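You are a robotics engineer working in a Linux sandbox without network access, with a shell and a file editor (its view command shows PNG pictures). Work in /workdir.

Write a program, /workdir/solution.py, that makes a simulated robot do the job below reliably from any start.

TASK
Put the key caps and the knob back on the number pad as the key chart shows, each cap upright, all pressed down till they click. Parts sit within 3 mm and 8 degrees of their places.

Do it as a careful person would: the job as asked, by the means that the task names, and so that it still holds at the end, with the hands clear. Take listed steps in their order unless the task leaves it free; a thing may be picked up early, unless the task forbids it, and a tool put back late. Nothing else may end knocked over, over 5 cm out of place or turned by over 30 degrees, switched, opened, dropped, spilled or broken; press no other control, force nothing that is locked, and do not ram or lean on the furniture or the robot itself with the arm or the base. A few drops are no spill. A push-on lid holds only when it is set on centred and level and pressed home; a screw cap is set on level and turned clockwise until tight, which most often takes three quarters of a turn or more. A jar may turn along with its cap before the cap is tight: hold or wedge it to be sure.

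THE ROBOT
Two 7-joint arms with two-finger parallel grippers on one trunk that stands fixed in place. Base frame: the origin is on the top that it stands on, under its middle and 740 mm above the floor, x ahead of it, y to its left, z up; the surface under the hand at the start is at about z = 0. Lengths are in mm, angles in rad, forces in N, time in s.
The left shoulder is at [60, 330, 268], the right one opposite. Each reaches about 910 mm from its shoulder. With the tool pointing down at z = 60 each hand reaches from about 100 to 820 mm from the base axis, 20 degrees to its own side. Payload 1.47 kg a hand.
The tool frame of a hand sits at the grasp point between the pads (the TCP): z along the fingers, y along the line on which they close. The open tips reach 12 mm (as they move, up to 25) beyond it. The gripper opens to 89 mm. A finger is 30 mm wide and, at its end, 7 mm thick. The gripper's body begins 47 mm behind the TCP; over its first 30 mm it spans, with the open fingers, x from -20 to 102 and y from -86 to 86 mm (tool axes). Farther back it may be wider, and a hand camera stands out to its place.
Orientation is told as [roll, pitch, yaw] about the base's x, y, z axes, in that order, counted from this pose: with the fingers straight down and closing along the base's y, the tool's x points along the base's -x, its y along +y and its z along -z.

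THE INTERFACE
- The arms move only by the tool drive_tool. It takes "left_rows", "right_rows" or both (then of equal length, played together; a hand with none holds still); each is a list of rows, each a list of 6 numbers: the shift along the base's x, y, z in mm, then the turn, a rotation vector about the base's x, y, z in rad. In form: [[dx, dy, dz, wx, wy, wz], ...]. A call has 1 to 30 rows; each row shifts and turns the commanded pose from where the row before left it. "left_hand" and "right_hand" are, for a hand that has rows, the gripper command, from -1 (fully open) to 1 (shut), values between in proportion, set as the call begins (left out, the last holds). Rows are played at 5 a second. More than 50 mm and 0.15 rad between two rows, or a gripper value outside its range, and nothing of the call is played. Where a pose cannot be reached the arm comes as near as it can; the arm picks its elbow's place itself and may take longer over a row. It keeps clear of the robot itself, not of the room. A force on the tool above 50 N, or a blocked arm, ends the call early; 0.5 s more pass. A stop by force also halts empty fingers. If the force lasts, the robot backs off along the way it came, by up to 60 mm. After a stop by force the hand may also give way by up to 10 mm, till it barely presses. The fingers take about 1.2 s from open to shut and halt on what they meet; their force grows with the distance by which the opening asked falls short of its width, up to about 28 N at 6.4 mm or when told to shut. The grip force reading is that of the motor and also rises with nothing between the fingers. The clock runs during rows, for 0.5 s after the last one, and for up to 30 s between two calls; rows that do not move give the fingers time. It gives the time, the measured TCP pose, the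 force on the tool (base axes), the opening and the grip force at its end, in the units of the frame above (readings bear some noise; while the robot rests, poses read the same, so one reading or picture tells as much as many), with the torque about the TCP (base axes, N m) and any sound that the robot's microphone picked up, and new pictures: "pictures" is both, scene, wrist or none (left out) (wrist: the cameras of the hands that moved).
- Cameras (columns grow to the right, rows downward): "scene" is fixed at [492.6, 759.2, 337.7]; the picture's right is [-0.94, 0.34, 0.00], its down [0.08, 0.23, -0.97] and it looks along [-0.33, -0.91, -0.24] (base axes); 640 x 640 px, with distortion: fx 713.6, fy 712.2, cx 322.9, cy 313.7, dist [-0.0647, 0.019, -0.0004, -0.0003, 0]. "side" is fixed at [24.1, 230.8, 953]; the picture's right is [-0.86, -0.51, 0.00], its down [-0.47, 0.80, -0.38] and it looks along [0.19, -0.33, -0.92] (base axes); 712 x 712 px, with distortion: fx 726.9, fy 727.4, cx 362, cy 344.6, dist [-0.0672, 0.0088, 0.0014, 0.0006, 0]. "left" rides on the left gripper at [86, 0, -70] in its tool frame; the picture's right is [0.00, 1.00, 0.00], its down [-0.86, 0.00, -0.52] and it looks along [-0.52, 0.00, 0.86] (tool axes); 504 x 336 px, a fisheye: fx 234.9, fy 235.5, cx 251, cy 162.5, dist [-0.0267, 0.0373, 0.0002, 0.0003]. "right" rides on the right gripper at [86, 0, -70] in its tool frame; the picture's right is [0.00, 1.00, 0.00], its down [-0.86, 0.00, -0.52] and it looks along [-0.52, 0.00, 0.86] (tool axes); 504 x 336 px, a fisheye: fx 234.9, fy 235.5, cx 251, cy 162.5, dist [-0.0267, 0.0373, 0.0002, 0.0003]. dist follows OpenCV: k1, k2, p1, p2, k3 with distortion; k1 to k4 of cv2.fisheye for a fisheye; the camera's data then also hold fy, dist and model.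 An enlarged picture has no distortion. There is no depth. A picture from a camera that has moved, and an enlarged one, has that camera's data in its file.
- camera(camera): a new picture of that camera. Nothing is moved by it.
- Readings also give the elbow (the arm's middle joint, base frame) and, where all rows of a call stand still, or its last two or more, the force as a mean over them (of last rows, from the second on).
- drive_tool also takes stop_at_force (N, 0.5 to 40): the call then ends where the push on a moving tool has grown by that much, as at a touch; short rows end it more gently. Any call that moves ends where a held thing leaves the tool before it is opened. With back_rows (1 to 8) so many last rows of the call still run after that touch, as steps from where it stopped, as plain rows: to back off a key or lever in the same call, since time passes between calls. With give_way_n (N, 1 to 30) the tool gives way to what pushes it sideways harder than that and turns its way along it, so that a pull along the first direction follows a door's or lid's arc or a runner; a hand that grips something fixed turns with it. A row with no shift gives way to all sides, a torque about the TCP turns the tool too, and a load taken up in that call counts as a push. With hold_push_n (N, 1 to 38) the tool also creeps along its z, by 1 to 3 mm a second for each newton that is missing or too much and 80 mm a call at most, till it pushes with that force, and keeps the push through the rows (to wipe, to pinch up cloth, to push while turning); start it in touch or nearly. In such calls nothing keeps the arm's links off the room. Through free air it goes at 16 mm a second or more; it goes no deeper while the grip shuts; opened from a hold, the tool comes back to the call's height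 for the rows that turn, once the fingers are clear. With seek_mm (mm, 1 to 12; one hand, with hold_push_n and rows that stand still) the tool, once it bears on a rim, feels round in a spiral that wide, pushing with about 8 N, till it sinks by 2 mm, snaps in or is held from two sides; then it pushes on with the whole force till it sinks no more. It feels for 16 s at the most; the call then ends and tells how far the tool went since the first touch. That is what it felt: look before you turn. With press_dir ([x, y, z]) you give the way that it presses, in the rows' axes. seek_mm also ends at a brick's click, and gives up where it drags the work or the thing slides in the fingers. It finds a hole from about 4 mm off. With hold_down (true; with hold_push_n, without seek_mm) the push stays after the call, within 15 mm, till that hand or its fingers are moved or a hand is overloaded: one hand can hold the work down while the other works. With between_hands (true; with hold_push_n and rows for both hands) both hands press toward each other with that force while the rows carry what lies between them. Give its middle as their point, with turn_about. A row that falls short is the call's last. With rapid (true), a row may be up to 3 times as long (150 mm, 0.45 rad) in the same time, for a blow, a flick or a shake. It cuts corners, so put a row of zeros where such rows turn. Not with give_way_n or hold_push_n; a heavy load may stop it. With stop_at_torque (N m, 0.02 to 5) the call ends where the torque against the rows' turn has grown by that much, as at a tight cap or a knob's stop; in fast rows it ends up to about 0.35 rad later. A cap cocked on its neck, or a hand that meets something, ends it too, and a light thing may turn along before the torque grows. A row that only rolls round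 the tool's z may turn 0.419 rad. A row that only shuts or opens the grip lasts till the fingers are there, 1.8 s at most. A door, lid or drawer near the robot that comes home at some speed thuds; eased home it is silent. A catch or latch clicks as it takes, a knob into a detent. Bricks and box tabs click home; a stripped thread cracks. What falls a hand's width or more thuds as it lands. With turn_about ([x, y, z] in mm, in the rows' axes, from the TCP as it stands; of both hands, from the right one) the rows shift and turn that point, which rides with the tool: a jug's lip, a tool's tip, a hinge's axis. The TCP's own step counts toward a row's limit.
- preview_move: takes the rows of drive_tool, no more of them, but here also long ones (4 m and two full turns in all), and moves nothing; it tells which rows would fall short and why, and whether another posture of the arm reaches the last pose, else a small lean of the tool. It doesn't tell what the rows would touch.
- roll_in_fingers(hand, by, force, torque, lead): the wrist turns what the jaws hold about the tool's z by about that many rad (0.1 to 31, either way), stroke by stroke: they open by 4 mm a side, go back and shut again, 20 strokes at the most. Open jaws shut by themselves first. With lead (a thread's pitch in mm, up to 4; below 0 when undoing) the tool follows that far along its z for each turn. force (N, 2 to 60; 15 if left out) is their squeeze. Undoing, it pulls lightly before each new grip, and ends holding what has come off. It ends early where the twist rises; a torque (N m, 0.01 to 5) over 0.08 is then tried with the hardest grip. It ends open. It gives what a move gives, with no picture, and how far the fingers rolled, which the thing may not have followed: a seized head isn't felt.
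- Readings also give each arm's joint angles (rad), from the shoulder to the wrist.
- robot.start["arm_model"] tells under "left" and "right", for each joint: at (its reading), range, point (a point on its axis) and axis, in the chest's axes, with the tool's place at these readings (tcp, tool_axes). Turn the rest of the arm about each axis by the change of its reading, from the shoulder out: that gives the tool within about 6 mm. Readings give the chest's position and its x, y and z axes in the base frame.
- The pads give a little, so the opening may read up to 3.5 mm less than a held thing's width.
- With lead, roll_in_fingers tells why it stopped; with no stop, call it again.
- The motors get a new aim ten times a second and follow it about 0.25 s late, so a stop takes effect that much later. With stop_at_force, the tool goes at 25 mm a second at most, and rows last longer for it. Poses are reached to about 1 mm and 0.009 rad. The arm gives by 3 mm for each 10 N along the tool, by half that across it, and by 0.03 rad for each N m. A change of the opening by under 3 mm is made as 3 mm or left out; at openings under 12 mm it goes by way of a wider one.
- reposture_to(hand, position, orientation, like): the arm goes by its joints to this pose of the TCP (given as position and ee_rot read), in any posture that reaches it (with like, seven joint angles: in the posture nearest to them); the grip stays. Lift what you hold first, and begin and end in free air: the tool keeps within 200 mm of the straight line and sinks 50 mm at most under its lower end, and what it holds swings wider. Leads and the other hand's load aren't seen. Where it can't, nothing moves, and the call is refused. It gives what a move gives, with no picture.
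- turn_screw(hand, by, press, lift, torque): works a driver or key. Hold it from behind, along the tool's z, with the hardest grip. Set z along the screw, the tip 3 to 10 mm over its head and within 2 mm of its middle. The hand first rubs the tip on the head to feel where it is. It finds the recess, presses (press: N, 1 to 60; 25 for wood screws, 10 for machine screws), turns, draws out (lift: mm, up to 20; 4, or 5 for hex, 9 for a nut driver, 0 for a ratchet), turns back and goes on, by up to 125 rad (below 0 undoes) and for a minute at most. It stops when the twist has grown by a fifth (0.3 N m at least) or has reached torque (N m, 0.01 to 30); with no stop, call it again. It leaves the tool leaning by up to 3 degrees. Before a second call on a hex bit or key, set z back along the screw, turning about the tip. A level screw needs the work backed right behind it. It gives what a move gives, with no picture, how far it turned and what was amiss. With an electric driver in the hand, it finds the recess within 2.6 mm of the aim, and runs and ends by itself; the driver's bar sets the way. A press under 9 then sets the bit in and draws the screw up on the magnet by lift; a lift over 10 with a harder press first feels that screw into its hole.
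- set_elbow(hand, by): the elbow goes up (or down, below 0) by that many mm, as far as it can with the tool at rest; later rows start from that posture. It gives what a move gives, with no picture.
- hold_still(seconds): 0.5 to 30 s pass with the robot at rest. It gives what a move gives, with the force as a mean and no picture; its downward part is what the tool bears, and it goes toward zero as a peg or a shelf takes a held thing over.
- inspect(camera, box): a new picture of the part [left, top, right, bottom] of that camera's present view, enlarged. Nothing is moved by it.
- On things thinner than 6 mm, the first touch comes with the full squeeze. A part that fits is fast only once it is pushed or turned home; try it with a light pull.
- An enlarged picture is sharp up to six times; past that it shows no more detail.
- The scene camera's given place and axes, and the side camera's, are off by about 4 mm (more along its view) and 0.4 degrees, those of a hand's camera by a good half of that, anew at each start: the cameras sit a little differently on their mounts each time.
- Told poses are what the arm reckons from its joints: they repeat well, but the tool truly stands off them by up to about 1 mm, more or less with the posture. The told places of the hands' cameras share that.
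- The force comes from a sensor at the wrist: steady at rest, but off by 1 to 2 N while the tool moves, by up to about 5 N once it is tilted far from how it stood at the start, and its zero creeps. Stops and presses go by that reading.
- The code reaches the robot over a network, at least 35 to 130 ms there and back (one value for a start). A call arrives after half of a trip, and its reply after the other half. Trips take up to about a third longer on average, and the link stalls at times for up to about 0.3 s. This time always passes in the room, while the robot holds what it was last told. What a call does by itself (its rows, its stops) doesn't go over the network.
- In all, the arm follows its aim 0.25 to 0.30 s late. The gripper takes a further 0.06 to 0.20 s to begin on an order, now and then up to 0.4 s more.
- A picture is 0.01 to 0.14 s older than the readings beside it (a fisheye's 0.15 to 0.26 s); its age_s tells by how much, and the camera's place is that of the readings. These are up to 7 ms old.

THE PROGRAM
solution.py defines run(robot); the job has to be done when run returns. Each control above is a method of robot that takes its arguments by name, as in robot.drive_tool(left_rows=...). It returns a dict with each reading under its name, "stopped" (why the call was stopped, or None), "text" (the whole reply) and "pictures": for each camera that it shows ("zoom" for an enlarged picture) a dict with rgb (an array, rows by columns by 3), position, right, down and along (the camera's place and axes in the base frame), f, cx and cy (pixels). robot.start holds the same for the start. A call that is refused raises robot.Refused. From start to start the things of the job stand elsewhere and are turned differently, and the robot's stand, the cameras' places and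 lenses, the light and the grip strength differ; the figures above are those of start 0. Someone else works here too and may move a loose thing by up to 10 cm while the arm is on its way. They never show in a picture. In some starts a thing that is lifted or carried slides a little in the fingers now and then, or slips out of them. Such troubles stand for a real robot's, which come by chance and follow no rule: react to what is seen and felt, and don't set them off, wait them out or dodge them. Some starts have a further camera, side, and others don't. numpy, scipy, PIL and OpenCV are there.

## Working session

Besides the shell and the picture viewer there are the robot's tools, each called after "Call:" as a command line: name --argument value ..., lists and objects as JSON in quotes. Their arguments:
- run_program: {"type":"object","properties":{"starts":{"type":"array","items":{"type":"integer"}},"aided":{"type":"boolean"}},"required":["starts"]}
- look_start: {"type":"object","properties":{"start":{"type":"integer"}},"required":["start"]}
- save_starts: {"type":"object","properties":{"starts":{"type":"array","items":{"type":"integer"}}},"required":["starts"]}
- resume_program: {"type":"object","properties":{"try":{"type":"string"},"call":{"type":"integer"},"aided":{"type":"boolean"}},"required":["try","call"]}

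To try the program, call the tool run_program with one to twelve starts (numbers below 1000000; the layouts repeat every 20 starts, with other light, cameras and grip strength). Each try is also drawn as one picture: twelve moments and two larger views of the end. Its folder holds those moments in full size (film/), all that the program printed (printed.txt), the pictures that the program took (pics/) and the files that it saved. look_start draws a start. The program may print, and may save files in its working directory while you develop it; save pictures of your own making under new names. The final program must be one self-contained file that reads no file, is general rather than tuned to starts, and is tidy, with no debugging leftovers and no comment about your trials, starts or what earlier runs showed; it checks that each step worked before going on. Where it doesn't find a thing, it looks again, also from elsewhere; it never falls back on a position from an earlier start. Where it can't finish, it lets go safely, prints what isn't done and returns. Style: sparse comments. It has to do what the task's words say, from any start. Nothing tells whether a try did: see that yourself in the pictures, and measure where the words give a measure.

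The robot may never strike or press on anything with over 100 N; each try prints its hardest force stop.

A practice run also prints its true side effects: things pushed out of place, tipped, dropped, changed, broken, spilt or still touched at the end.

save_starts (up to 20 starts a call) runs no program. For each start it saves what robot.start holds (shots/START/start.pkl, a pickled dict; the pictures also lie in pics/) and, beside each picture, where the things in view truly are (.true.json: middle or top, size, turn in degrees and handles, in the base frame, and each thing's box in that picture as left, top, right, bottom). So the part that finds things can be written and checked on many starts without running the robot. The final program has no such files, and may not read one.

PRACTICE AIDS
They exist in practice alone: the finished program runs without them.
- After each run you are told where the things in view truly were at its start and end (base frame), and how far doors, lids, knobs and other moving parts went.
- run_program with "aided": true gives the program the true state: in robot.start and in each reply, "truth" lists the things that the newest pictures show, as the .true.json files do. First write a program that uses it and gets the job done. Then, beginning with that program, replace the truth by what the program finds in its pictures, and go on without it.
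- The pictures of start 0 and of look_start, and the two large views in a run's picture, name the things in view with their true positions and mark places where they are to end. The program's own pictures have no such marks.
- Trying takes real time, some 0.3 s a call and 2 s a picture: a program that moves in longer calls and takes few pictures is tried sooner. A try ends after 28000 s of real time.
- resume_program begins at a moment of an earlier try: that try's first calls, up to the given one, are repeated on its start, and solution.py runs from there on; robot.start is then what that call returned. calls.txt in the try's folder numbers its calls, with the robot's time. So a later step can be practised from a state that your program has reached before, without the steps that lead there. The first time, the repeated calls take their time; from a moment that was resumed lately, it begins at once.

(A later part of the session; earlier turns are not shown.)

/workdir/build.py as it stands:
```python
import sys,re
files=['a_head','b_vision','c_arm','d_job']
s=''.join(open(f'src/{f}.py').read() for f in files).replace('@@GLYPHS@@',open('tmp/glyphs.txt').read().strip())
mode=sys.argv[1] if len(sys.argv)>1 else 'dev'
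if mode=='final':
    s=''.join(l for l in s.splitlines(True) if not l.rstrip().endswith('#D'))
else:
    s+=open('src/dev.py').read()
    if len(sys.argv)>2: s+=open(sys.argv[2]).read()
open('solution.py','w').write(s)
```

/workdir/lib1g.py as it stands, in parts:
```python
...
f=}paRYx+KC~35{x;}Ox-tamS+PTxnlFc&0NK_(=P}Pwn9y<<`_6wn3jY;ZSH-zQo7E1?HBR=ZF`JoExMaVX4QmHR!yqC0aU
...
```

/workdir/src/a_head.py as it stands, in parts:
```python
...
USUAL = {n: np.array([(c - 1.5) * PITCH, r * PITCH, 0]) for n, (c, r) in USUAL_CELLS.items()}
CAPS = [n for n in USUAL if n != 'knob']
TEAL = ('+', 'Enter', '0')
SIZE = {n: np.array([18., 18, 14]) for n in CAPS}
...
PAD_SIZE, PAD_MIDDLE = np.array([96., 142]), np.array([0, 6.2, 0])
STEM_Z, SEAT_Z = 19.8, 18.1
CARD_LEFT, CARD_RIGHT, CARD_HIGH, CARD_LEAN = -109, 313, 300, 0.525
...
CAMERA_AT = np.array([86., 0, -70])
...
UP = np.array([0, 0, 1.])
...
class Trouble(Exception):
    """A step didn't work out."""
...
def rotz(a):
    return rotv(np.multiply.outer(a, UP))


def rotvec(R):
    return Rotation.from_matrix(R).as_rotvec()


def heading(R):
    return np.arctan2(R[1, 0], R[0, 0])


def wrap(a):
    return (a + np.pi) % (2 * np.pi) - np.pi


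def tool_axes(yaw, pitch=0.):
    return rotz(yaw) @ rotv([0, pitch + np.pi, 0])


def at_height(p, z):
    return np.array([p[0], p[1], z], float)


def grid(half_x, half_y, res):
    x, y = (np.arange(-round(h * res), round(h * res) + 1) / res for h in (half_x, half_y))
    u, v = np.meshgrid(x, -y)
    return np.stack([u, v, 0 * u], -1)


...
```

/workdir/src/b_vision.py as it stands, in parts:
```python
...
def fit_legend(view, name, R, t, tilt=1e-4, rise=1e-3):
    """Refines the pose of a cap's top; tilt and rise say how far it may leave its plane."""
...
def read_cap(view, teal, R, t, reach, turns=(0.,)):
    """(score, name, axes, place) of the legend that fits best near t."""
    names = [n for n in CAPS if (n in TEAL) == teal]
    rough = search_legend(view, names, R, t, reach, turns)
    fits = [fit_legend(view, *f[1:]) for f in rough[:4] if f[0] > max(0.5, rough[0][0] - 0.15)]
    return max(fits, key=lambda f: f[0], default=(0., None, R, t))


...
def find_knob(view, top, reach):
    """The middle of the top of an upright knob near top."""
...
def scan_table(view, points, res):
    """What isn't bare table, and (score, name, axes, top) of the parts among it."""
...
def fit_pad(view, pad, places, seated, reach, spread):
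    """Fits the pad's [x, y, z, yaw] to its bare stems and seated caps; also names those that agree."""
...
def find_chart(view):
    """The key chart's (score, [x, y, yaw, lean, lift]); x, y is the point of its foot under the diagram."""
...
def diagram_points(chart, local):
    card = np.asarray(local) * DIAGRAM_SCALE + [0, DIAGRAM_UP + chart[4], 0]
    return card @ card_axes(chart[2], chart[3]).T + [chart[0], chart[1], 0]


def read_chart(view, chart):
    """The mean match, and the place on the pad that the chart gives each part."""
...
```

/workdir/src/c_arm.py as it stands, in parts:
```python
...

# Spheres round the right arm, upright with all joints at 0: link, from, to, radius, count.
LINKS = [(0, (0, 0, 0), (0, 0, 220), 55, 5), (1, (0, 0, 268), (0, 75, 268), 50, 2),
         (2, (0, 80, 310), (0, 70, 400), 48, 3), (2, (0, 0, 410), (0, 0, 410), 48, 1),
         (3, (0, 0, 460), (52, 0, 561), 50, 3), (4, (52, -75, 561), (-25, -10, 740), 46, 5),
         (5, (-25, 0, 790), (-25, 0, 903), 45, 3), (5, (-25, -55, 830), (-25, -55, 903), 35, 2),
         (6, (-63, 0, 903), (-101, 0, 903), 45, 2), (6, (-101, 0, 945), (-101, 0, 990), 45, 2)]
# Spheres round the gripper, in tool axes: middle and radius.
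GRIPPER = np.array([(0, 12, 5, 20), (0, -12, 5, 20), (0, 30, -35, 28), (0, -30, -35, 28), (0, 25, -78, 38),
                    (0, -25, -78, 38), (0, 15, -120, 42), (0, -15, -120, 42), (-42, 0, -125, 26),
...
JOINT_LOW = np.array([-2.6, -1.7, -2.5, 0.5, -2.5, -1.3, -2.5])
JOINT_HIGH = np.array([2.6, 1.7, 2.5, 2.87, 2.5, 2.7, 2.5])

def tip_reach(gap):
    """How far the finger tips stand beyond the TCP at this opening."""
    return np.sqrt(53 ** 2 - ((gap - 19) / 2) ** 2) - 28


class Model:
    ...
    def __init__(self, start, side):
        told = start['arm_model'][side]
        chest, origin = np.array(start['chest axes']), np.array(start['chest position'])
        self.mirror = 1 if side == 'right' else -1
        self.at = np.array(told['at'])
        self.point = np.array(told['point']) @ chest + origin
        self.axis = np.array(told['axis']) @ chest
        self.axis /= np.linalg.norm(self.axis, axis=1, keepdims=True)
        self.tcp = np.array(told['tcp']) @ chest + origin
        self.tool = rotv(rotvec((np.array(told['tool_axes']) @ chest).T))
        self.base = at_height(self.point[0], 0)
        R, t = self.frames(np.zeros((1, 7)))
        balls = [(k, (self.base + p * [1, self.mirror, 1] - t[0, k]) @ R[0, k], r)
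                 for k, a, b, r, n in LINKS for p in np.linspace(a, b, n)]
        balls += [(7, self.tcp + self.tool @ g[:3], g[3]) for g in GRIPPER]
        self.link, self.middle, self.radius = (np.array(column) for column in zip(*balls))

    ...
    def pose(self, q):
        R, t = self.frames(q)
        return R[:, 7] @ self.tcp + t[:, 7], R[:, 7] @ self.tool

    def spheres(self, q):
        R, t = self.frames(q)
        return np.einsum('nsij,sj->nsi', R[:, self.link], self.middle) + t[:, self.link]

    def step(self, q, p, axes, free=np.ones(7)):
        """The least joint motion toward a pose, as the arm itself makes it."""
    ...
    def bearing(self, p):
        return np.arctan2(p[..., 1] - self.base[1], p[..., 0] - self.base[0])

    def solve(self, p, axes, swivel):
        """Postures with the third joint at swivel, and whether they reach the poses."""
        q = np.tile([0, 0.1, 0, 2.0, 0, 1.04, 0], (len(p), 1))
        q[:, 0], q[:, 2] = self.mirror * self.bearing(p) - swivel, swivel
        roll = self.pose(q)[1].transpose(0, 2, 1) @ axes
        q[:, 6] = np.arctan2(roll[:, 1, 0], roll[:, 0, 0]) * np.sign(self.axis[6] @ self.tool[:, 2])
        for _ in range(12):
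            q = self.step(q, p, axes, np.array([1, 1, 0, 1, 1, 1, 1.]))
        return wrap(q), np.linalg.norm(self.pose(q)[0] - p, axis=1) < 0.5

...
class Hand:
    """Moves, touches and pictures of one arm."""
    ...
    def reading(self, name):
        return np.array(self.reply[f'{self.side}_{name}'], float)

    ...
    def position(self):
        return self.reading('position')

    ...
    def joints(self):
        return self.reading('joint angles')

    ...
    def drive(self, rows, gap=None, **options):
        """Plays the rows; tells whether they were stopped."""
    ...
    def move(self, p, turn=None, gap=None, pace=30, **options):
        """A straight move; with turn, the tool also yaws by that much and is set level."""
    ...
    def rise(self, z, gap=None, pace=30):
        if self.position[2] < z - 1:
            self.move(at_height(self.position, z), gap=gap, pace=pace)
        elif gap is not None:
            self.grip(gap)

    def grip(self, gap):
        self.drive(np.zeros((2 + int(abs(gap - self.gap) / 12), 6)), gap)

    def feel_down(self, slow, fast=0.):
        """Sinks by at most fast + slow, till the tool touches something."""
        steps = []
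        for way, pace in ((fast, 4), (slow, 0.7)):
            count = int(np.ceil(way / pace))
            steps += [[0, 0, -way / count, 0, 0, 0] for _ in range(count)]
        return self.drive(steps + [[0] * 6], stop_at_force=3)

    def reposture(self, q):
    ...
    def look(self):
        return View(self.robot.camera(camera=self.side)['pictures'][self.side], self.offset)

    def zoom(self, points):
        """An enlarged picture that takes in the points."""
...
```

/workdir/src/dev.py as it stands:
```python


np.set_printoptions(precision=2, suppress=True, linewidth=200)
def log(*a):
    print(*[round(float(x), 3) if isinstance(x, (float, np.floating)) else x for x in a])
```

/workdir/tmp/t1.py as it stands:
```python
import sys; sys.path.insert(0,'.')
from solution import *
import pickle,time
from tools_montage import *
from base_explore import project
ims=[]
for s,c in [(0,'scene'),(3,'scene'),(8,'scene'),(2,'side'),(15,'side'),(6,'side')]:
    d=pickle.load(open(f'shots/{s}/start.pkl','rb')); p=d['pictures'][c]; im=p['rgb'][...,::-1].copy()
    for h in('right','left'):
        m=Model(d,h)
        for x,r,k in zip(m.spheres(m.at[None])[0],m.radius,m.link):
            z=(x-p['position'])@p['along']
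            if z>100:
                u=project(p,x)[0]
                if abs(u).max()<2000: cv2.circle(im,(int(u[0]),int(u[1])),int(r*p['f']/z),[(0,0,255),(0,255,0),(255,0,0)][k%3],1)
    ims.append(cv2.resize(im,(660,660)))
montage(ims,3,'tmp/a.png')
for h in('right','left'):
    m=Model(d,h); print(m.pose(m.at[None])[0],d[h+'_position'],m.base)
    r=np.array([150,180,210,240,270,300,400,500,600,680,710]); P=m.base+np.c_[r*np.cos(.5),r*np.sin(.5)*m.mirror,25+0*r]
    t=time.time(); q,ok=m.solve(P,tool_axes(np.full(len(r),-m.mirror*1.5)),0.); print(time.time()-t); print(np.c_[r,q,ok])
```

View /workdir/tmp/a.png

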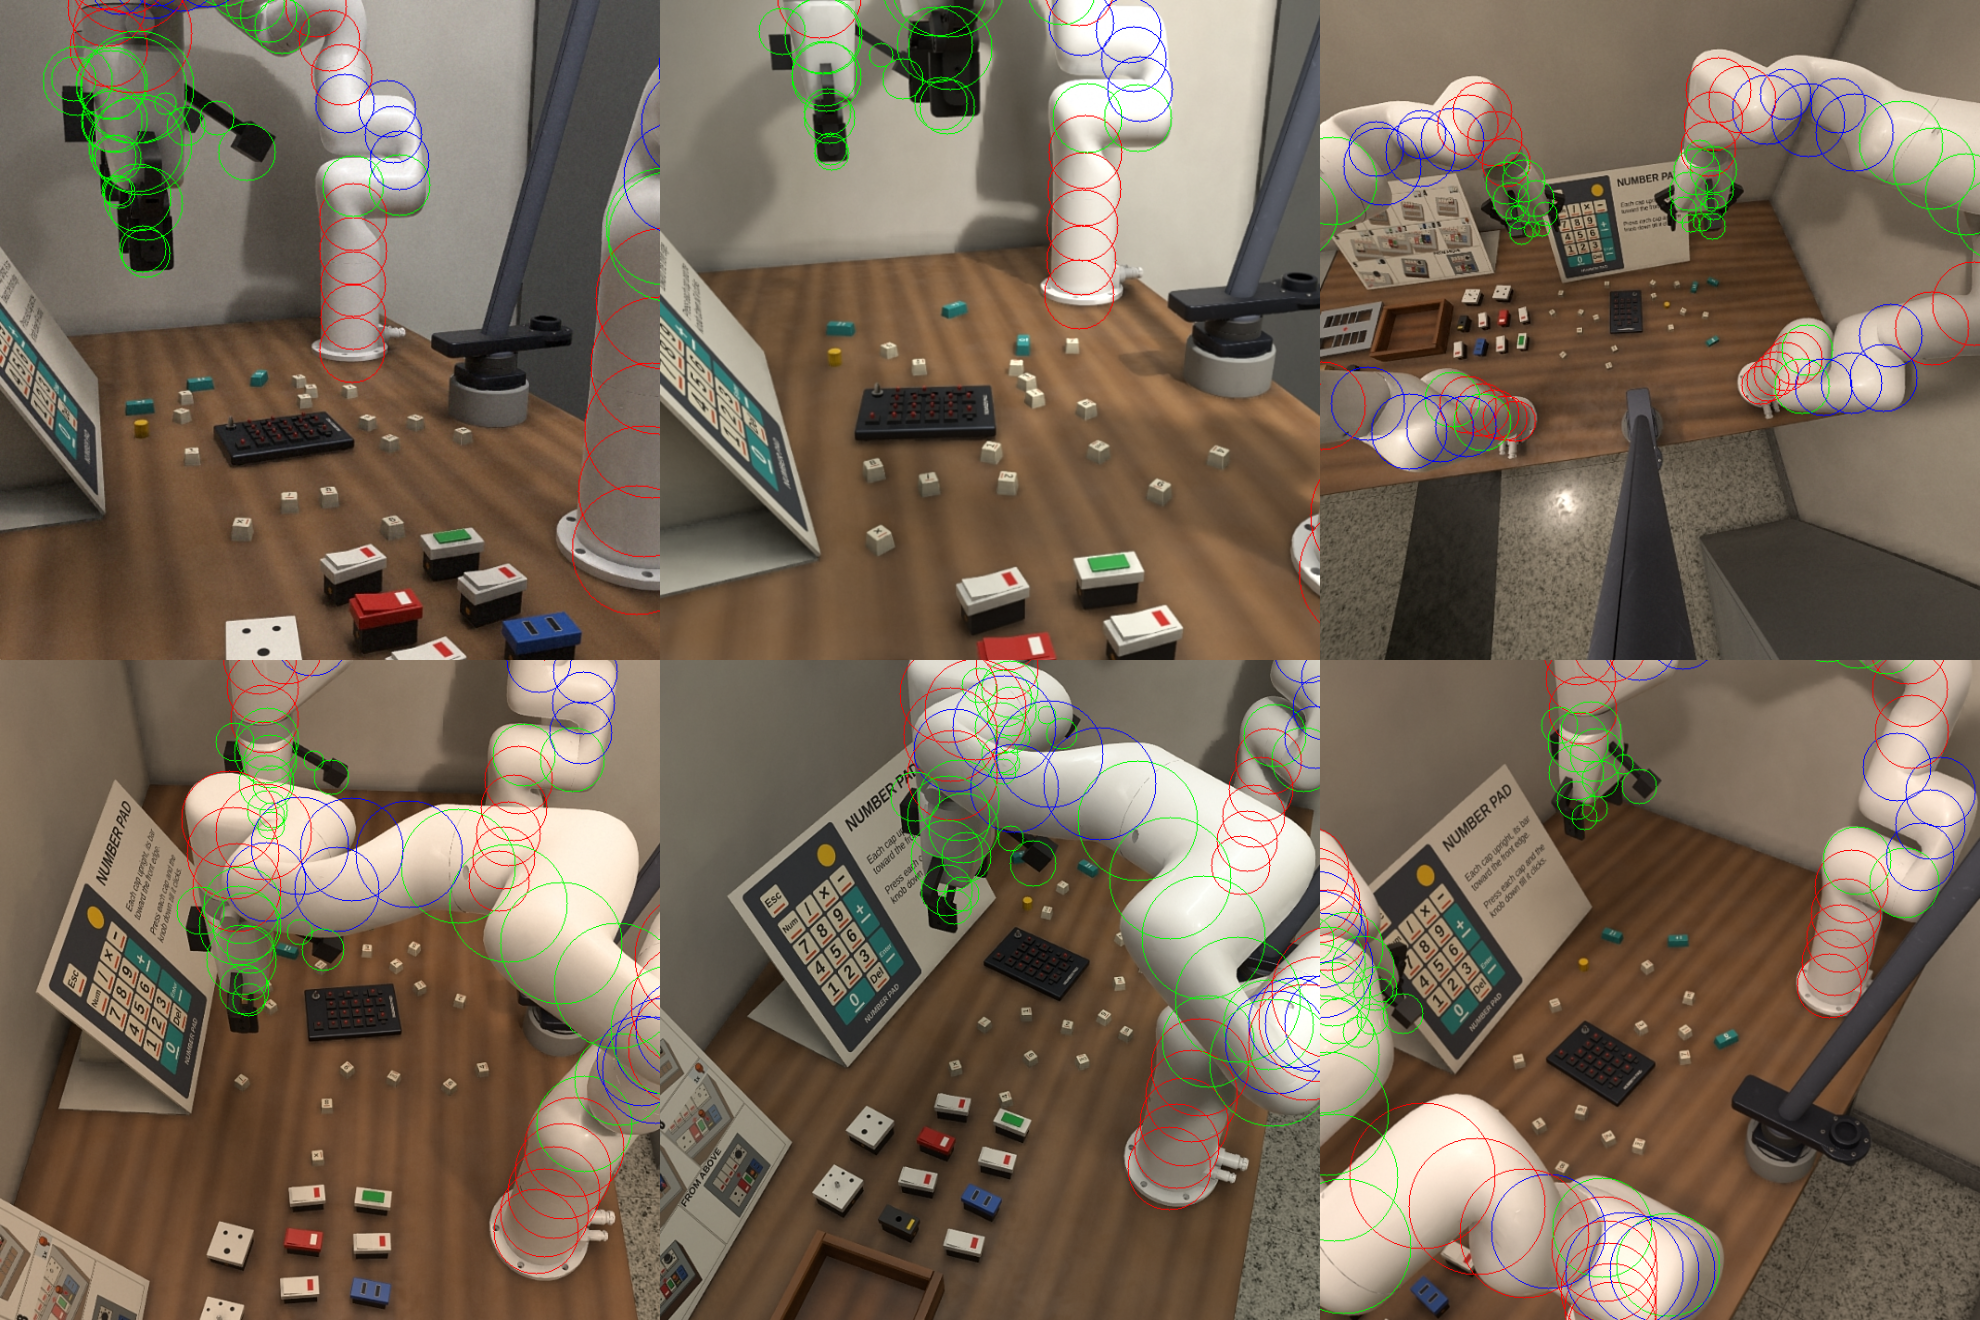

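```bash
cd /workdir && sed -i 's/(self.base + p \* \[1, self.mirror, 1\] - t\[0, k\])/(self.base + p - t[0, k])/; s/# Spheres round the right arm, upright/# Spheres round an arm that stands upright/' src/c_arm.py && python3 - <<'E'
s=open('/workdir/src/c_arm.py').read()
s=s.replace("        self.mirror = 1 if side == 'right' else -1\n","")
s=s.replace("q[:, 0], q[:, 2] = self.mirror * self.bearing(p) - swivel, swivel","q[:, 0], q[:, 2] = np.sign(self.axis[0, 2]) * self.bearing(p) - swivel, swivel")
s=s.replace("JOINT_HIGH = np.array([2.6, 1.7, 2.5, 2.87, 2.5, 2.7, 2.5])","JOINT_HIGH = np.array([2.6, 1.7, 2.5, 2.85, 2.5, 2.7, 2.5])")
open('/workdir/src/c_arm.py','w').write(s)
E
sed -i 's/\*m.mirror/*mir/; s/-m.mirror\*/-mir*/; s/    r=np.array(\[150/    mir=1 if h=="right" else -1; r=np.array([150/' tmp/t1.py
cat > src/d_job.py <<'E'
# ---------------------------------------------------------------- the job

LOOK_Z, CARRY_Z, HIGH_Z, SURVEY_Z = 110, 80, 330, 400
ROOM_LOW, ROOM_HIGH = np.array([-350, -490]), np.array([700, 700])
TRUNK_POLE = np.linspace([0, 0, 110], [-110, 0, 790], 25)
MAP = grid(400, 500, 1) + [300, 0, 14]
CELL = 200


def grip_depth(name):
    """Fingers are wider than a key's place, so they hold only the top of a part."""
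    return 4.5 if name == 'knob' else 2.6


def box_distance(points, middle, half):
    d = abs(points - middle) - half
    return np.linalg.norm(np.maximum(d, 0), axis=-1) + np.minimum(d.max(-1), 0)


class Job:
    def __init__(self, robot):
        self.hands = [Hand(robot, 'left'), Hand(robot, 'right')]
        self.active = None
        self.chart = np.array([385, 0, -np.pi / 2, CARD_LEAN, 0])
        self.chart_span = -900, 900
        self.places = dict(USUAL)
        self.pad = None
        self.loose = {}
        self.unclear = []
        self.seated = set()
        self.foreign = np.zeros(MAP.shape[:2], bool)
        self.gauged = set()

    def other(self, hand):
        return self.hands[1 - self.hands.index(hand)]

    def slot(self, name, z=0.):
        return self.pad[:3] + rotz(self.pad[3]) @ self.places[name] + z * UP

    # ------------------------------------------------------------ keeping clear

    def chart_distance(self, points):
        along, behind, z = np.moveaxis((points - at_height(self.chart, 0)) @ rotz(self.chart[2]), -1, 0)
        c, s = np.cos(CARD_LEAN), np.sin(CARD_LEAN)
        return np.max([z * s - behind * c, z - CARD_HIGH * c, self.chart_span[0] - along,
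                       along - self.chart_span[1]], axis=0)

    def clearance(self, hand, q):
        """For each posture, the least distance to the room, the chart and the robot itself."""
        model, other = hand.model, self.other(hand)
        balls = model.spheres(q)
        moving, far, near = model.link > 1, model.link > 4, model.link < 3
        p = balls[:, moving]
        foot = np.maximum(np.linalg.norm(p[..., :2], axis=-1) - 50, p[..., 2] - 90)
        rest = np.r_[other.model.spheres(other.joints[None])[0], TRUNK_POLE]
        sizes = np.r_[other.model.radius, np.full(len(TRUNK_POLE), 25)]
        room = np.min([(p[..., :2] - ROOM_LOW).min(-1), (ROOM_HIGH - p[..., :2]).min(-1), self.chart_distance(p),
                       foot, box_distance(p, [-10, 0, 95], [77, 28, 13]),
                       (np.linalg.norm(p[:, :, None] - rest, axis=-1) - sizes).min(-1)], axis=0)
        own = np.linalg.norm(balls[:, far, None] - balls[:, None, near], axis=-1) - model.radius[near]
        return np.minimum((room - model.radius[moving]).min(1), (own.min(-1) - model.radius[far]).min(1))

    def strain(self, hand, q):
        """The cost of postures: small in free room and far from the joints' stops."""
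        room = self.clearance(hand, q)
        beyond = np.maximum(0, np.maximum(JOINT_LOW - q, q - JOINT_HIGH)).max(1)
        return np.maximum(0, 35 - room) ** 2 / 40 + 100 * (room < 3) + 300 * beyond + 3 * abs(q[:, 2])

    def posture(self, hand, places, axes):
        """The easiest posture for any of the poses, and its cost."""
        swivel = np.repeat([0, 0.4, -0.4, 0.8, -0.8], len(places))
        q, reached = hand.model.solve(np.tile(places, (5, 1)), np.tile(axes, (5, 1, 1)), swivel)
        cost = self.strain(hand, q) + 1000 * ~reached + 0.3 * abs(q[:, 6] - hand.joints[6])
        return q[np.argmin(cost)], cost.min()

    def travel(self, hand, goal):
        """Takes the empty hand to a posture, over a higher way where the direct one is tight."""
        def raised(q):
            p, axes = hand.model.pose(q[None])
            return self.posture(hand, at_height(p[0], max(p[0, 2], HIGH_Z))[None], axes)[0]

        def room(route):
            stops = [hand.joints] + route
            q = np.concatenate([np.linspace(a, b, 16)[1:] for a, b in zip(stops, stops[1:])])
            tips = hand.model.pose(q)[0][:, 2] - 25
            return min(self.clearance(hand, q).min(), tips.min() - 40)

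        hand.rise(LOOK_Z)
        enough = min(15, self.clearance(hand, np.array([hand.joints, goal])).min() - 3)
        route = [goal]
        if room(route) < enough:
            first, last = raised(hand.joints), raised(goal)
            routes = [route, [first, goal], [last, goal], [first, last, goal]]
            route = max(routes, key=lambda r: min(room(r), enough) - 0.1 * len(r))
            log('   route', len(route), room(route), enough)  #D
            if room(route) < min(enough, 0):
                raise Trouble('no free way for the arm')
        for q in route:
            hand.reposture(q)

    def park(self, hand):
        side = np.sign(hand.model.base[1])
        places = hand.model.base + np.array([[290, 30 * side, 530], [270, 130 * side, 530]])
        self.travel(hand, self.posture(hand, places[::-1], tool_axes(np.full(2, side * 1.9)))[0])

    def use(self, hand):
        if self.active is not hand:
            for idle in [self.active] if self.active else self.hands[::-1]:
                self.park(idle)
            self.active = hand

    def aim(self, hand, eye, pitch, yaws):
        """Brings the hand's camera to eye, with the fingers open."""
        self.use(hand)
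        axes = tool_axes(np.array(yaws, float), pitch)
        q, cost = self.posture(hand, eye - axes @ CAMERA_AT, axes)
        if cost > 100:
            raise Trouble('the camera cannot get there')
        self.travel(hand, q)
        if hand.gap < 80:
            hand.grip(89)

    # ------------------------------------------------------------ finding things

    def study_chart(self):
        for hand, y, z in ((self.hands[0], 40, 380), (self.hands[1], -20, 380), (self.hands[0], 0, 430)):
            try:
                self.aim(hand, np.array([210, y, z]), -0.5, [0.])
            except Trouble:
                continue
            score, chart = find_chart(hand.look())
            log('chart', score, chart)  #D
            if score > 0.7:
                self.chart, self.chart_span = chart, (CARD_LEFT, CARD_RIGHT)
                view = hand.zoom(diagram_points(chart, grid(46, 66, 0.5) + [0, 10, 0]))
                score, places = read_chart(view, chart)
                log('read', score, [n for n in places if (places[n] != USUAL[n]).any()])  #D
                if score > 0.6:
                    self.places = places
                    return
        raise Trouble('the key chart could not be read')

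    def survey(self, hand, xs, ys):
        """Maps the square cells of the table with these middles."""
        side = np.sign(hand.model.base[1])
        for y in ys:
            try:
                self.aim(hand, np.array([np.clip(np.mean(xs), 200, 380), y, SURVEY_Z]), 0.28,
                         [side * np.pi / 2, -side * np.pi / 2])
            except Trouble as trouble:
                log('survey', y, trouble)  #D
                continue
            for x in xs:
                points = grid(CELL / 2 + 22, CELL / 2 + 22, 1) + [x, y, 14]
                if (self.chart_distance(points[22:-22:20, 22:-22:20]) > 0).any():
                    self.note(hand.zoom(points[::61, ::61]), points, CELL / 2 + 6)

    def note(self, view, points, half):
        """Brings the map up to date within half of the points' middle."""
        middle = points.mean((0, 1))
        foreign, shown, parts = scan_table(view, points, 1)

        def inside(p):
            return np.all(abs(p - middle)[..., :2] <= half, -1)

        rows, columns = np.round((points[..., :2] - MAP[0, 0, :2]) * [1, -1]).astype(int).transpose(2, 0, 1)[::-1]
        fresh = shown & inside(points) & (rows >= 0) & (columns >= 0) & (rows < len(MAP)) & (columns < MAP.shape[1])
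        self.foreign[rows[fresh], columns[fresh]] = foreign[fresh]
        self.loose = {n: v for n, v in self.loose.items() if abs(v[1] - middle)[:2].max() > half - 10}
        self.unclear = [t for t in self.unclear if not inside(t)]
        for score, name, R, t in parts:
            if not inside(t) or self.chart_distance(t) < 8:
                continue
            if any(np.linalg.norm((t - self.slot(n))[:2]) < 12 for n in self.seated):
                continue
            if score < 0.8:
                self.unclear.append(t)
            elif name not in self.seated and score > self.loose.get(name, [0])[0] - 0.05:
                self.loose[name] = score, t, heading(R)

    def find_pad(self, hand):
        """Finds the pad's outline on the map and fits it from above."""
        mask = cv2.morphologyEx(self.foreign.astype(np.uint8), cv2.MORPH_CLOSE, np.ones((5, 5)))
        mask = cv2.morphologyEx(mask, cv2.MORPH_OPEN, cv2.getStructuringElement(cv2.MORPH_ELLIPSE, (25, 25)))
        outlines = []
        for contour in cv2.findContours(mask, cv2.RETR_EXTERNAL, cv2.CHAIN_APPROX_SIMPLE)[0]:
            (u, v), size, angle = cv2.minAreaRect(contour)
            yaw = -np.radians(angle) + (np.pi / 2 if size[0] > size[1] else 0)
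            outlines.append((abs(np.sort(size) - PAD_SIZE).max(), at_height(MAP[int(v), int(u)], 0), yaw))
        for misfit, middle, yaw in sorted(outlines, key=lambda o: o[0])[:2]:
            if misfit > 30:
                break
            view = self.overlook(hand, middle)
            fits = []
            for a in (yaw, yaw + np.pi):
                pad = np.r_[middle - rotz(a) @ PAD_MIDDLE, wrap(a)]
                for reach in (9, 5):
                    pad, agree = fit_pad(view, pad, self.places, self.seated, reach, np.array([3, 0.1]))
                fits.append((len(agree), pad))
            count, pad = max(fits, key=lambda f: f[0])
            log('pad', misfit, [f[0] for f in fits], pad)  #D
            if count >= 15:
                self.pad = pad - [0, 0, pad[2] - hand.table, 0]
                hand.offset = hand.offset - view.tool.T @ UP * (pad[2] - hand.table)
                return True
        return False

    def overlook(self, hand, middle):
        side = np.sign(hand.model.base[1])
        self.aim(hand, at_height(middle, 290), 0.3, side * np.array([np.pi / 2, np.pi, 0.2]))
        return hand.zoom(grid(78, 78, 1 / 78) + at_height(middle, 25))

    # ------------------------------------------------------------ planning

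    def clutter(self, name):
        """Points on the table that the fingers have to miss when they take the part."""
        points = MAP[::2, ::2][self.foreign[::2, ::2]]
        points = points[np.linalg.norm(points - self.loose[name][1], axis=1) < 90]
        outlines = []
        for n, (_, t, yaw) in self.loose.items():
            points = points[box_distance(((points - t) @ rotz(yaw))[:, :2], 0, SIZE[n][:2] / 2) > 9]
            if n != name:
                outlines.append((grid(1, 1, 3) * SIZE[n] / 2).reshape(-1, 3) @ rotz(yaw).T + t)
        return np.concatenate([points, np.full((1, 3), 1e4)] + outlines)

    def plan(self, hand, name):
        """The best (cost, posture over the part, quarter turns of the grip)."""
        model = hand.model
        _, top, yaw = self.loose[name]
        quarters = np.arange(4.) if name != 'knob' else np.arange(0, 4, 0.5)
        clutter, fit = self.clutter(name) - top, []
        for k in quarters:
            span = SIZE[name][int(k) % 2]
            local = abs(clutter @ tool_axes(yaw + (k + 1) * np.pi / 2))[:, :2]
            free = min(box_distance(local, 0, [15, span / 2 + 11]).min(), box_distance(local, 0, [9, span / 2 + 17]).min())
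            fit.append(max(0, 8 - free) ** 2 / 2 + 20 * (span > 20))
        swivel = np.repeat([0, 0.5, -0.5], len(quarters))
        quarters, fit = np.tile(quarters, 3), np.tile(fit, 3)
        first, last = yaw + (quarters + 1) * np.pi / 2, self.pad[3] + (np.floor(quarters) + 1) * np.pi / 2
        start, end = at_height(top, CARRY_Z), at_height(self.slot(name), CARRY_Z)
        twist = model.twist(start, first, end, last)
        over, reached = model.solve(np.tile(at_height(top, LOOK_Z), (len(first), 1)), tool_axes(first), swivel)
        way = [(at_height(top, z), first) for z in (65, 25, CARRY_Z)]
        way += [(start + (end - start) * s, first + twist * s) for s in np.linspace(0, 1, 13)[1:]]
        q, cost = over, self.strain(hand, over)
        for p, a in way + [(at_height(end, 56), last)]:
            q = model.step(model.step(q, p, tool_axes(a)), p, tool_axes(a))
            reached &= np.linalg.norm(model.pose(q)[0] - p, axis=1) < 3
            cost = np.maximum(cost, self.strain(hand, q))
        camera = top + tool_axes(first) @ CAMERA_AT
        cost += fit + 0.5 * abs(twist) + 0.03 * np.maximum(0, camera[:, 0] - 400) + 1000 * ~reached
        cost += 0.05 * max(0, np.linalg.norm(top - model.base) - 600)
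        best = np.argmin(cost)
        return cost[best], over[best], quarters[best]

    # ------------------------------------------------------------ one part

    def check_part(self, hand, name, top, yaw):
        """The part's (top, yaw) from close by, or None."""
        view = hand.zoom(grid(26, 26, 1 / 26) + top)
        top = at_height(top, hand.table + SIZE[name][2])
        if name == 'knob':
            top = find_knob(view, top, 12)
            return None if top is None else (top, yaw)
        score, seen, R, top = read_cap(view, name in TEAL, rotz(yaw), top, 9, np.radians([-10, 0, 10]))
        log('  look', name, seen, score, top, np.degrees(heading(R)))  #D
        return (top, heading(R)) if seen == name and score > 0.88 else None

    def pick(self, hand, name, posture, quarters):
        """Takes the part by its top; gives its (axes, top) in tool axes."""
        span, height = SIZE[name][int(quarters) % 2], SIZE[name][2]
        hand.rise(LOOK_Z, gap=span + 9)
        self.travel(hand, posture)
        score, top, yaw = self.loose[name]
        seen = self.check_part(hand, name, top, yaw)
        if seen is None:
            raise Trouble('it is not where it was seen')
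        top, yaw = seen
        self.loose[name] = score, top, yaw
        hand.move(at_height(top, 55), wrap(yaw + (quarters + 1) * np.pi / 2 - hand.yaw))
        hand.move(at_height(top, 46))
        if not hand.feel_down(6, hand.tips - hand.table - 3) or abs(hand.tips - hand.table) > 2.5:
            raise Trouble('the fingers did not get down beside it')
        table = hand.tips
        hand.touches.append(table)
        z = table + height - grip_depth(name) + tip_reach(span - 3)
        for _ in range(3):
            hand.move(at_height(top, z + 3))
            hand.move(at_height(top, z))
            if abs(hand.position[2] - z) < 0.45:
                break
        hand.grip(0)
        log('  table', table, 'z err', hand.position[2] - z, 'gap', hand.gap, 'xy', hand.position[:2] - top[:2])  #D
        if not span - 5.5 < hand.gap < span + 0.5:
            raise Trouble('the grip missed')
        held = hand.axes.T @ rotz(yaw), hand.axes.T @ (at_height(top, table + height) - hand.position)
        del self.loose[name]
        self.foreign[np.linalg.norm(MAP - top, axis=-1) < SIZE[name].max() / 2 + 10] = False
        return held

    def check_grip(self, hand, name, view, held):
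        """The held part's (axes, top) in tool axes, as the camera shows it."""
        R, top = hand.axes @ held[0], hand.position + hand.axes @ held[1]
        if name == 'knob':
            return held
        score, seen, R, top = read_cap(view, name in TEAL, R, top, 5, np.radians([-8, 0, 8]))
        free = fit_legend(view, name, R, top, 0.2, 3)  #D
        log('  held', seen, score, hand.axes.T @ (top - hand.position), 'was', held[1], 'free', free[0], hand.axes.T @ (free[3] - hand.position), np.degrees(rotvec(R.T @ free[2])))  #D
        if seen != name or score < 0.85:
            raise Trouble('it does not sit right in the fingers')
        return hand.axes.T @ R, hand.axes.T @ (top - hand.position)

    def check_pad(self, hand, name, view):
        pad = self.pad + [0, 0, hand.table - self.pad[2], 0]
        pad, agree = fit_pad(view, pad, self.places, self.seated, 7, np.array([1, 0.01]))
        log('  pad', pad - self.pad, np.degrees(pad[3]), len(agree), name in agree)  #D
        if len(agree) < 2:
            raise Trouble('the pad is not where it was seen')
        self.pad = pad
        hand.offset[2] += 0.3 * (pad[2] - hand.table)

    def carry(self, hand, name, quarters, held):
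        hand.move(at_height(hand.position, CARRY_Z), pace=15)
        yaw = self.pad[3] + (int(quarters) + 1) * np.pi / 2
        end = at_height(self.slot(name) - tool_axes(yaw) @ held[1], CARRY_Z)
        hand.move(end, hand.model.twist(hand.position, hand.yaw, end, yaw), pace=25)

    def set_on(self, hand, name, held):
        """Lowers the part till its stem is in it."""
        def bottom():
            return hand.position + hand.axes @ (held[1] + held[0] @ -UP * SIZE[name][2])

        over, home = (32, 22.5) if name == 'knob' else (24.5, max(20.6, SEAT_Z + 25 - held[1][2] + 0.5))
        for offset in ((0, 0), (1.2, 0), (-1.2, 0), (0, 1.2), (0, -1.2), (2.3, 0), (-2.3, 0)):
            aim = self.slot(name) + hand.axes @ np.r_[offset, 0]
            turn = 0 if name == 'knob' else wrap(self.pad[3] - heading(hand.axes @ held[0]))
            if bottom()[2] < over + 3:
                hand.rise(hand.position[2] + over + 6 - bottom()[2])
            hand.move(hand.position + aim + (over + 5) * UP - bottom(), turn, stop_at_force=8)
            hand.move(hand.position + aim + over * UP - bottom(), stop_at_force=8)
            miss = bottom() - self.slot(name)  #D
            touched = hand.feel_down(over - SEAT_Z + 1)
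            log('  set', offset, miss, touched, bottom() - self.slot(name), 'home', home, hand.reading('force'))  #D
            if touched and bottom()[2] - self.pad[2] < home:
                return
        raise Trouble('it does not go onto its stem')

    def stands(self, hand, name):
        top = self.slot(name, SEAT_Z + SIZE[name][2] + 1)
        view = hand.zoom(grid(20, 20, 1 / 20) + top)
        if name == 'knob':
            seen = find_knob(view, top, 4)
            log('  stands', None if seen is None else seen - top)  #D
            return seen is not None
        score, seen, R, t = read_cap(view, name in TEAL, rotz(self.pad[3]), top, 4)
        log('  stands', seen, score, t - top, np.degrees(wrap(heading(R) - self.pad[3])))  #D
        return seen == name and score > 0.85 and np.linalg.norm(t - top) < 3

    def press(self, hand, name):
        """Presses the part with the shut fingers, harder step by step, till it clicks."""
        top = self.slot(name, SEAT_Z + SIZE[name][2])
        hand.grip(0)
        hand.move(top + (tip_reach(0) + 4.5) * UP)
        hand.feel_down(6)
        height = hand.tips - top[2]
        for _ in range(16):
            force = hand.reading('force')
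            if hand.clicked or force[2] > 40 or not -1.5 < hand.tips - top[2] < 3.5:
                break
            hand.drive([[force[0] / 10, force[1] / 10, -1.6, 0, 0, 0], [0] * 6])
        log('  press', height, hand.tips - top[2], hand.reading('force'), hand.clicked)  #D
        return hand.clicked

    def fit_part(self, hand, name, posture, quarters):
        self.use(hand)
        held = self.pick(hand, name, posture, quarters)
        hand.clicked = False
        self.carry(hand, name, quarters, held)
        view = hand.zoom(grid(42, 42, 1 / 42) + self.slot(name, 25))
        self.check_pad(hand, name, view)
        held = self.check_grip(hand, name, view, held)
        hand.offset[1] -= 0.5 * held[1][1] * (name != 'knob')
        self.set_on(hand, name, held)
        hand.grip(hand.gap + 6)
        hand.move(hand.position + 14 * UP)
        if not self.stands(hand, name):
            raise Trouble('it does not stand on its stem')
        if not self.press(hand, name):
            raise Trouble('it does not click')
        self.seated.add(name)

    def gauge(self, hand):
        """Sets the camera's height right by the pad."""
        if hand not in self.gauged and self.find_pad(hand):
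            self.gauged.add(hand)

    def work(self):
        left = self.hands[0]
        self.study_chart()
        self.survey(left, (110, 310, 510), (300, 100, -100, -300))
        log('found', len(self.loose), 'missing', [n for n in USUAL if n not in self.loose], self.unclear)  #D
        for n, v in self.loose.items():  #D
            log('   ', n, v[0], v[1], np.degrees(v[2]))  #D
        self.gauge(left)
        for hand, limit in ((left, 12), (self.hands[1], 12), (self.hands[1], 99), (left, 99)):
            for name in sorted(self.loose, key=lambda n: (n == 'knob', CAPS.index(n) if n in CAPS else 0)):
                if name == 'knob' and len(self.loose) > 1:
                    continue
                self.use(hand)
                cost, posture, quarters = self.plan(hand, name)
                log('==', name, hand.side, cost, quarters, posture, hand.reply['clock'])  #D
                if cost < limit:
                    self.gauge(hand)
                    try:
                        self.fit_part(hand, name, posture, quarters)
                    except Trouble as trouble:
                        log('TROUBLE', name, trouble)  #D
                        hand.look()
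                        hand.rise(LOOK_Z, gap=28)
                        return
        self.overlook(self.active, self.pad)


def run(robot):
    job = Job(robot)
    try:
        job.work()
    except Trouble as trouble:
        print('Stopped:', trouble)
    print('Not done:', [n for n in USUAL if n not in job.seated])
E
python3 build.py; python3 tmp/t1.py > /dev/null
```

```text
(no output)
```

View /workdir/tmp/a.png

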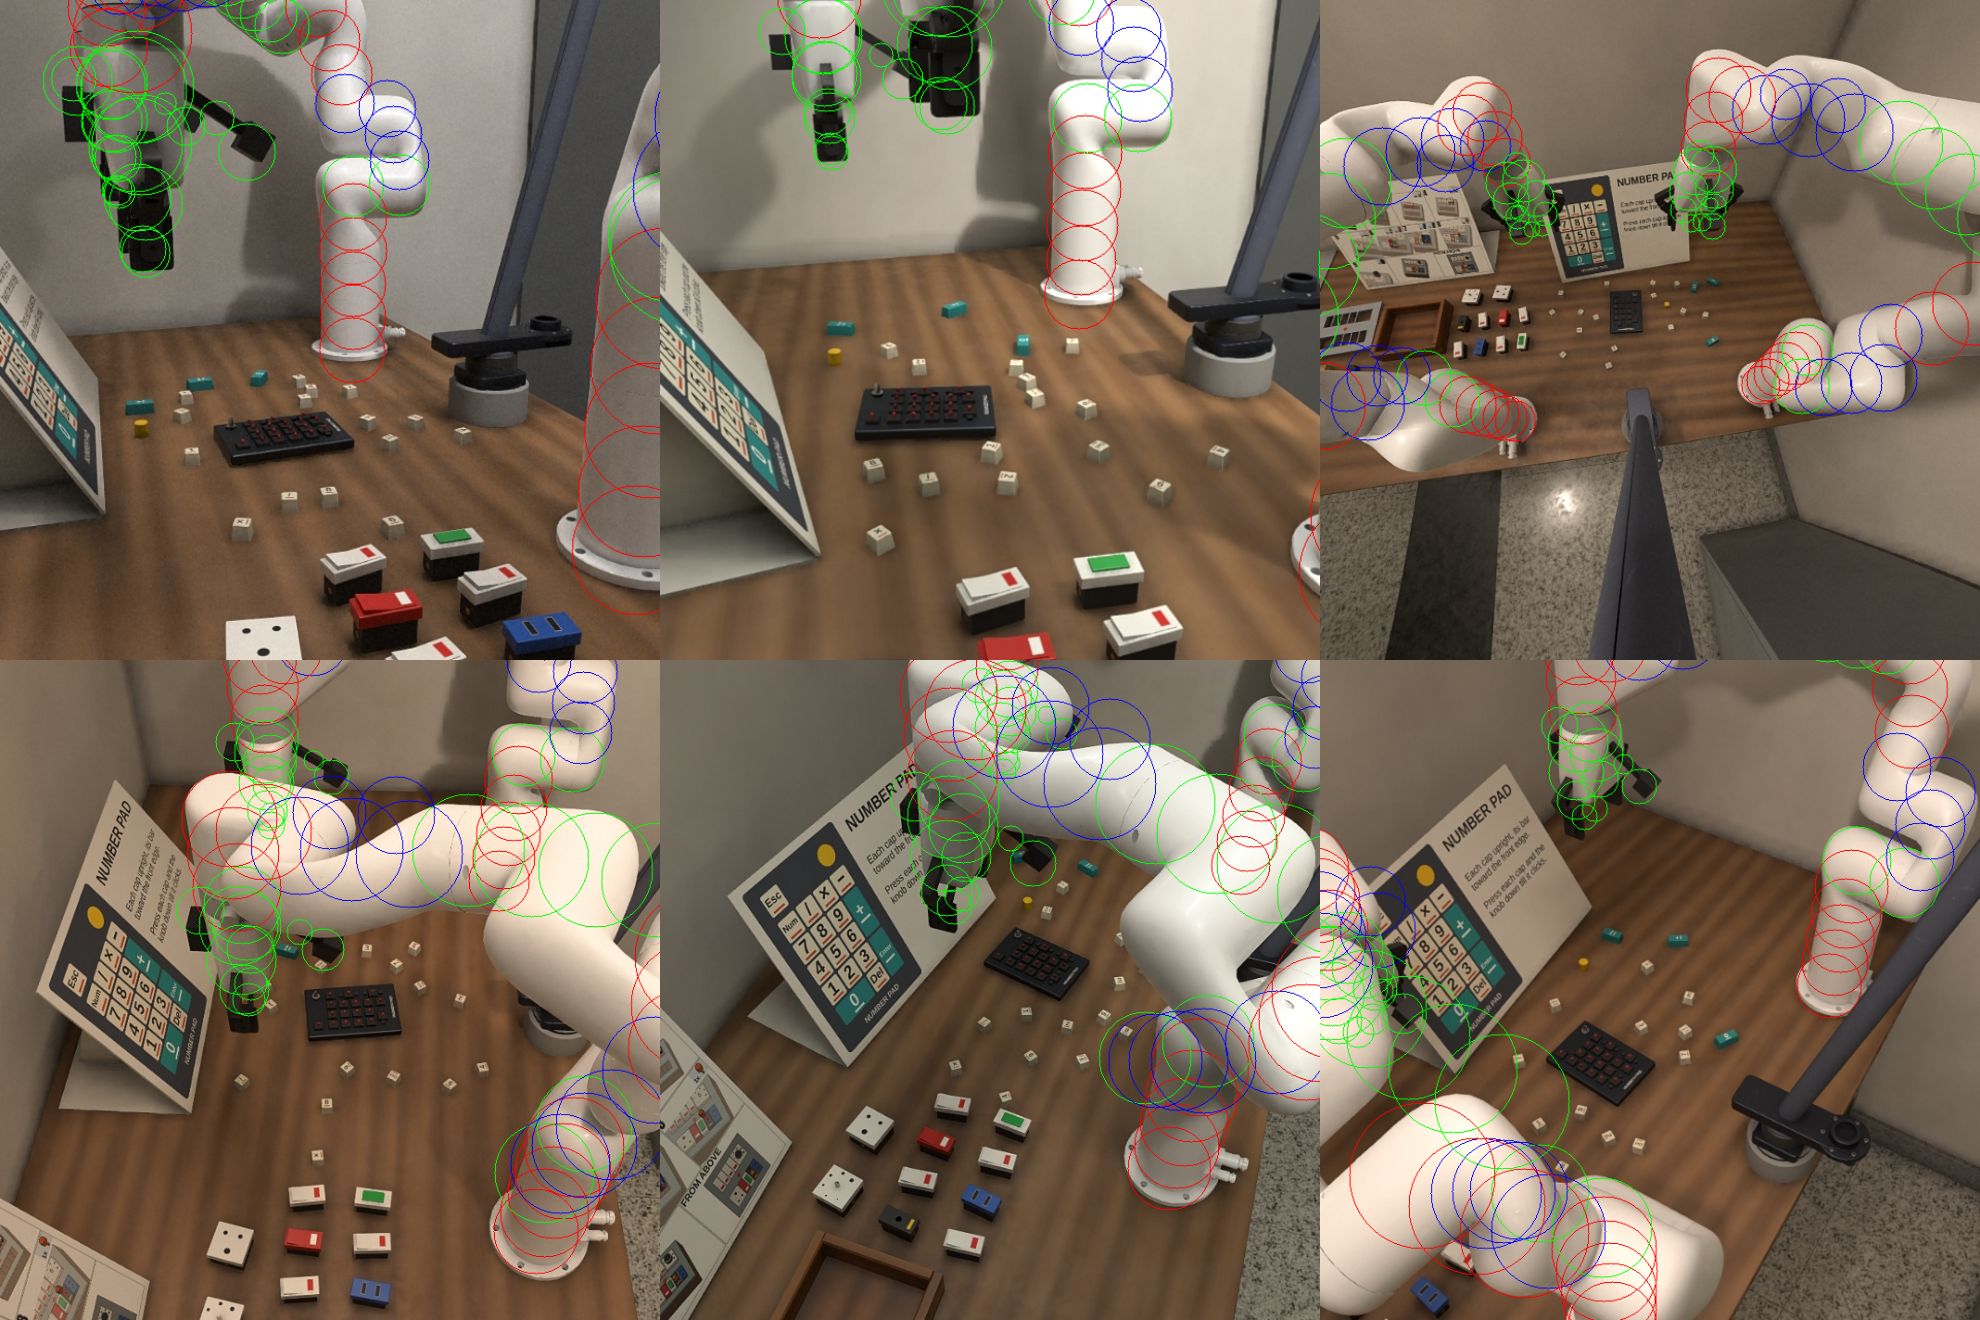

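```bash
cd /workdir && python3 - <<'E'
s=open('/workdir/src/c_arm.py').read()
a=s.index('# Spheres round an arm'); b=s.index('# Spheres round the gripper')
s=s[:a]+'''# Spheres round the right arm, upright with all joints at 0: link, from, to, radius, count.
LINKS = [(0, (0, 0, 0), (0, 0, 220), 55, 5), (1, (0, 0, 268), (0, 75, 268), 50, 2),
         (2, (0, 80, 310), (0, 70, 400), 48, 3), (2, (0, 0, 410), (0, 0, 410), 48, 1),
         (3, (0, 0, 460), (52, -65, 561), 50, 3), (4, (52, 0, 561), (52, 60, 561), 48, 2),
         (4, (20, 50, 620), (-25, 10, 740), 46, 3), (4, (20, -30, 620), (-25, -10, 740), 46, 3),
         (5, (-25, 0, 790), (-25, -20, 903), 45, 3), (5, (-25, 35, 830), (-25, 55, 903), 40, 2),
         (6, (-63, 0, 903), (-101, 0, 903), 45, 2), (6, (-101, 0, 945), (-101, 0, 990), 45, 2)]
'''+s[b:]
s=s.replace("(self.base + p - t[0, k])","(self.base + p * [1, -np.sign(self.base[1]), 1] - t[0, k])")
open('/workdir/src/c_arm.py','w').write(s)
E
python3 build.py; sed -i "s/\[(0,'scene'),(3,'scene'),(8,'scene'),(2,'side'),(15,'side'),(6,'side')\]/[(0,'side'),(13,'scene'),(8,'scene'),(2,'side'),(15,'side'),(6,'side')]/" tmp/t1.py; python3 tmp/t1.py > /dev/null
```

```text
(no output)
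```

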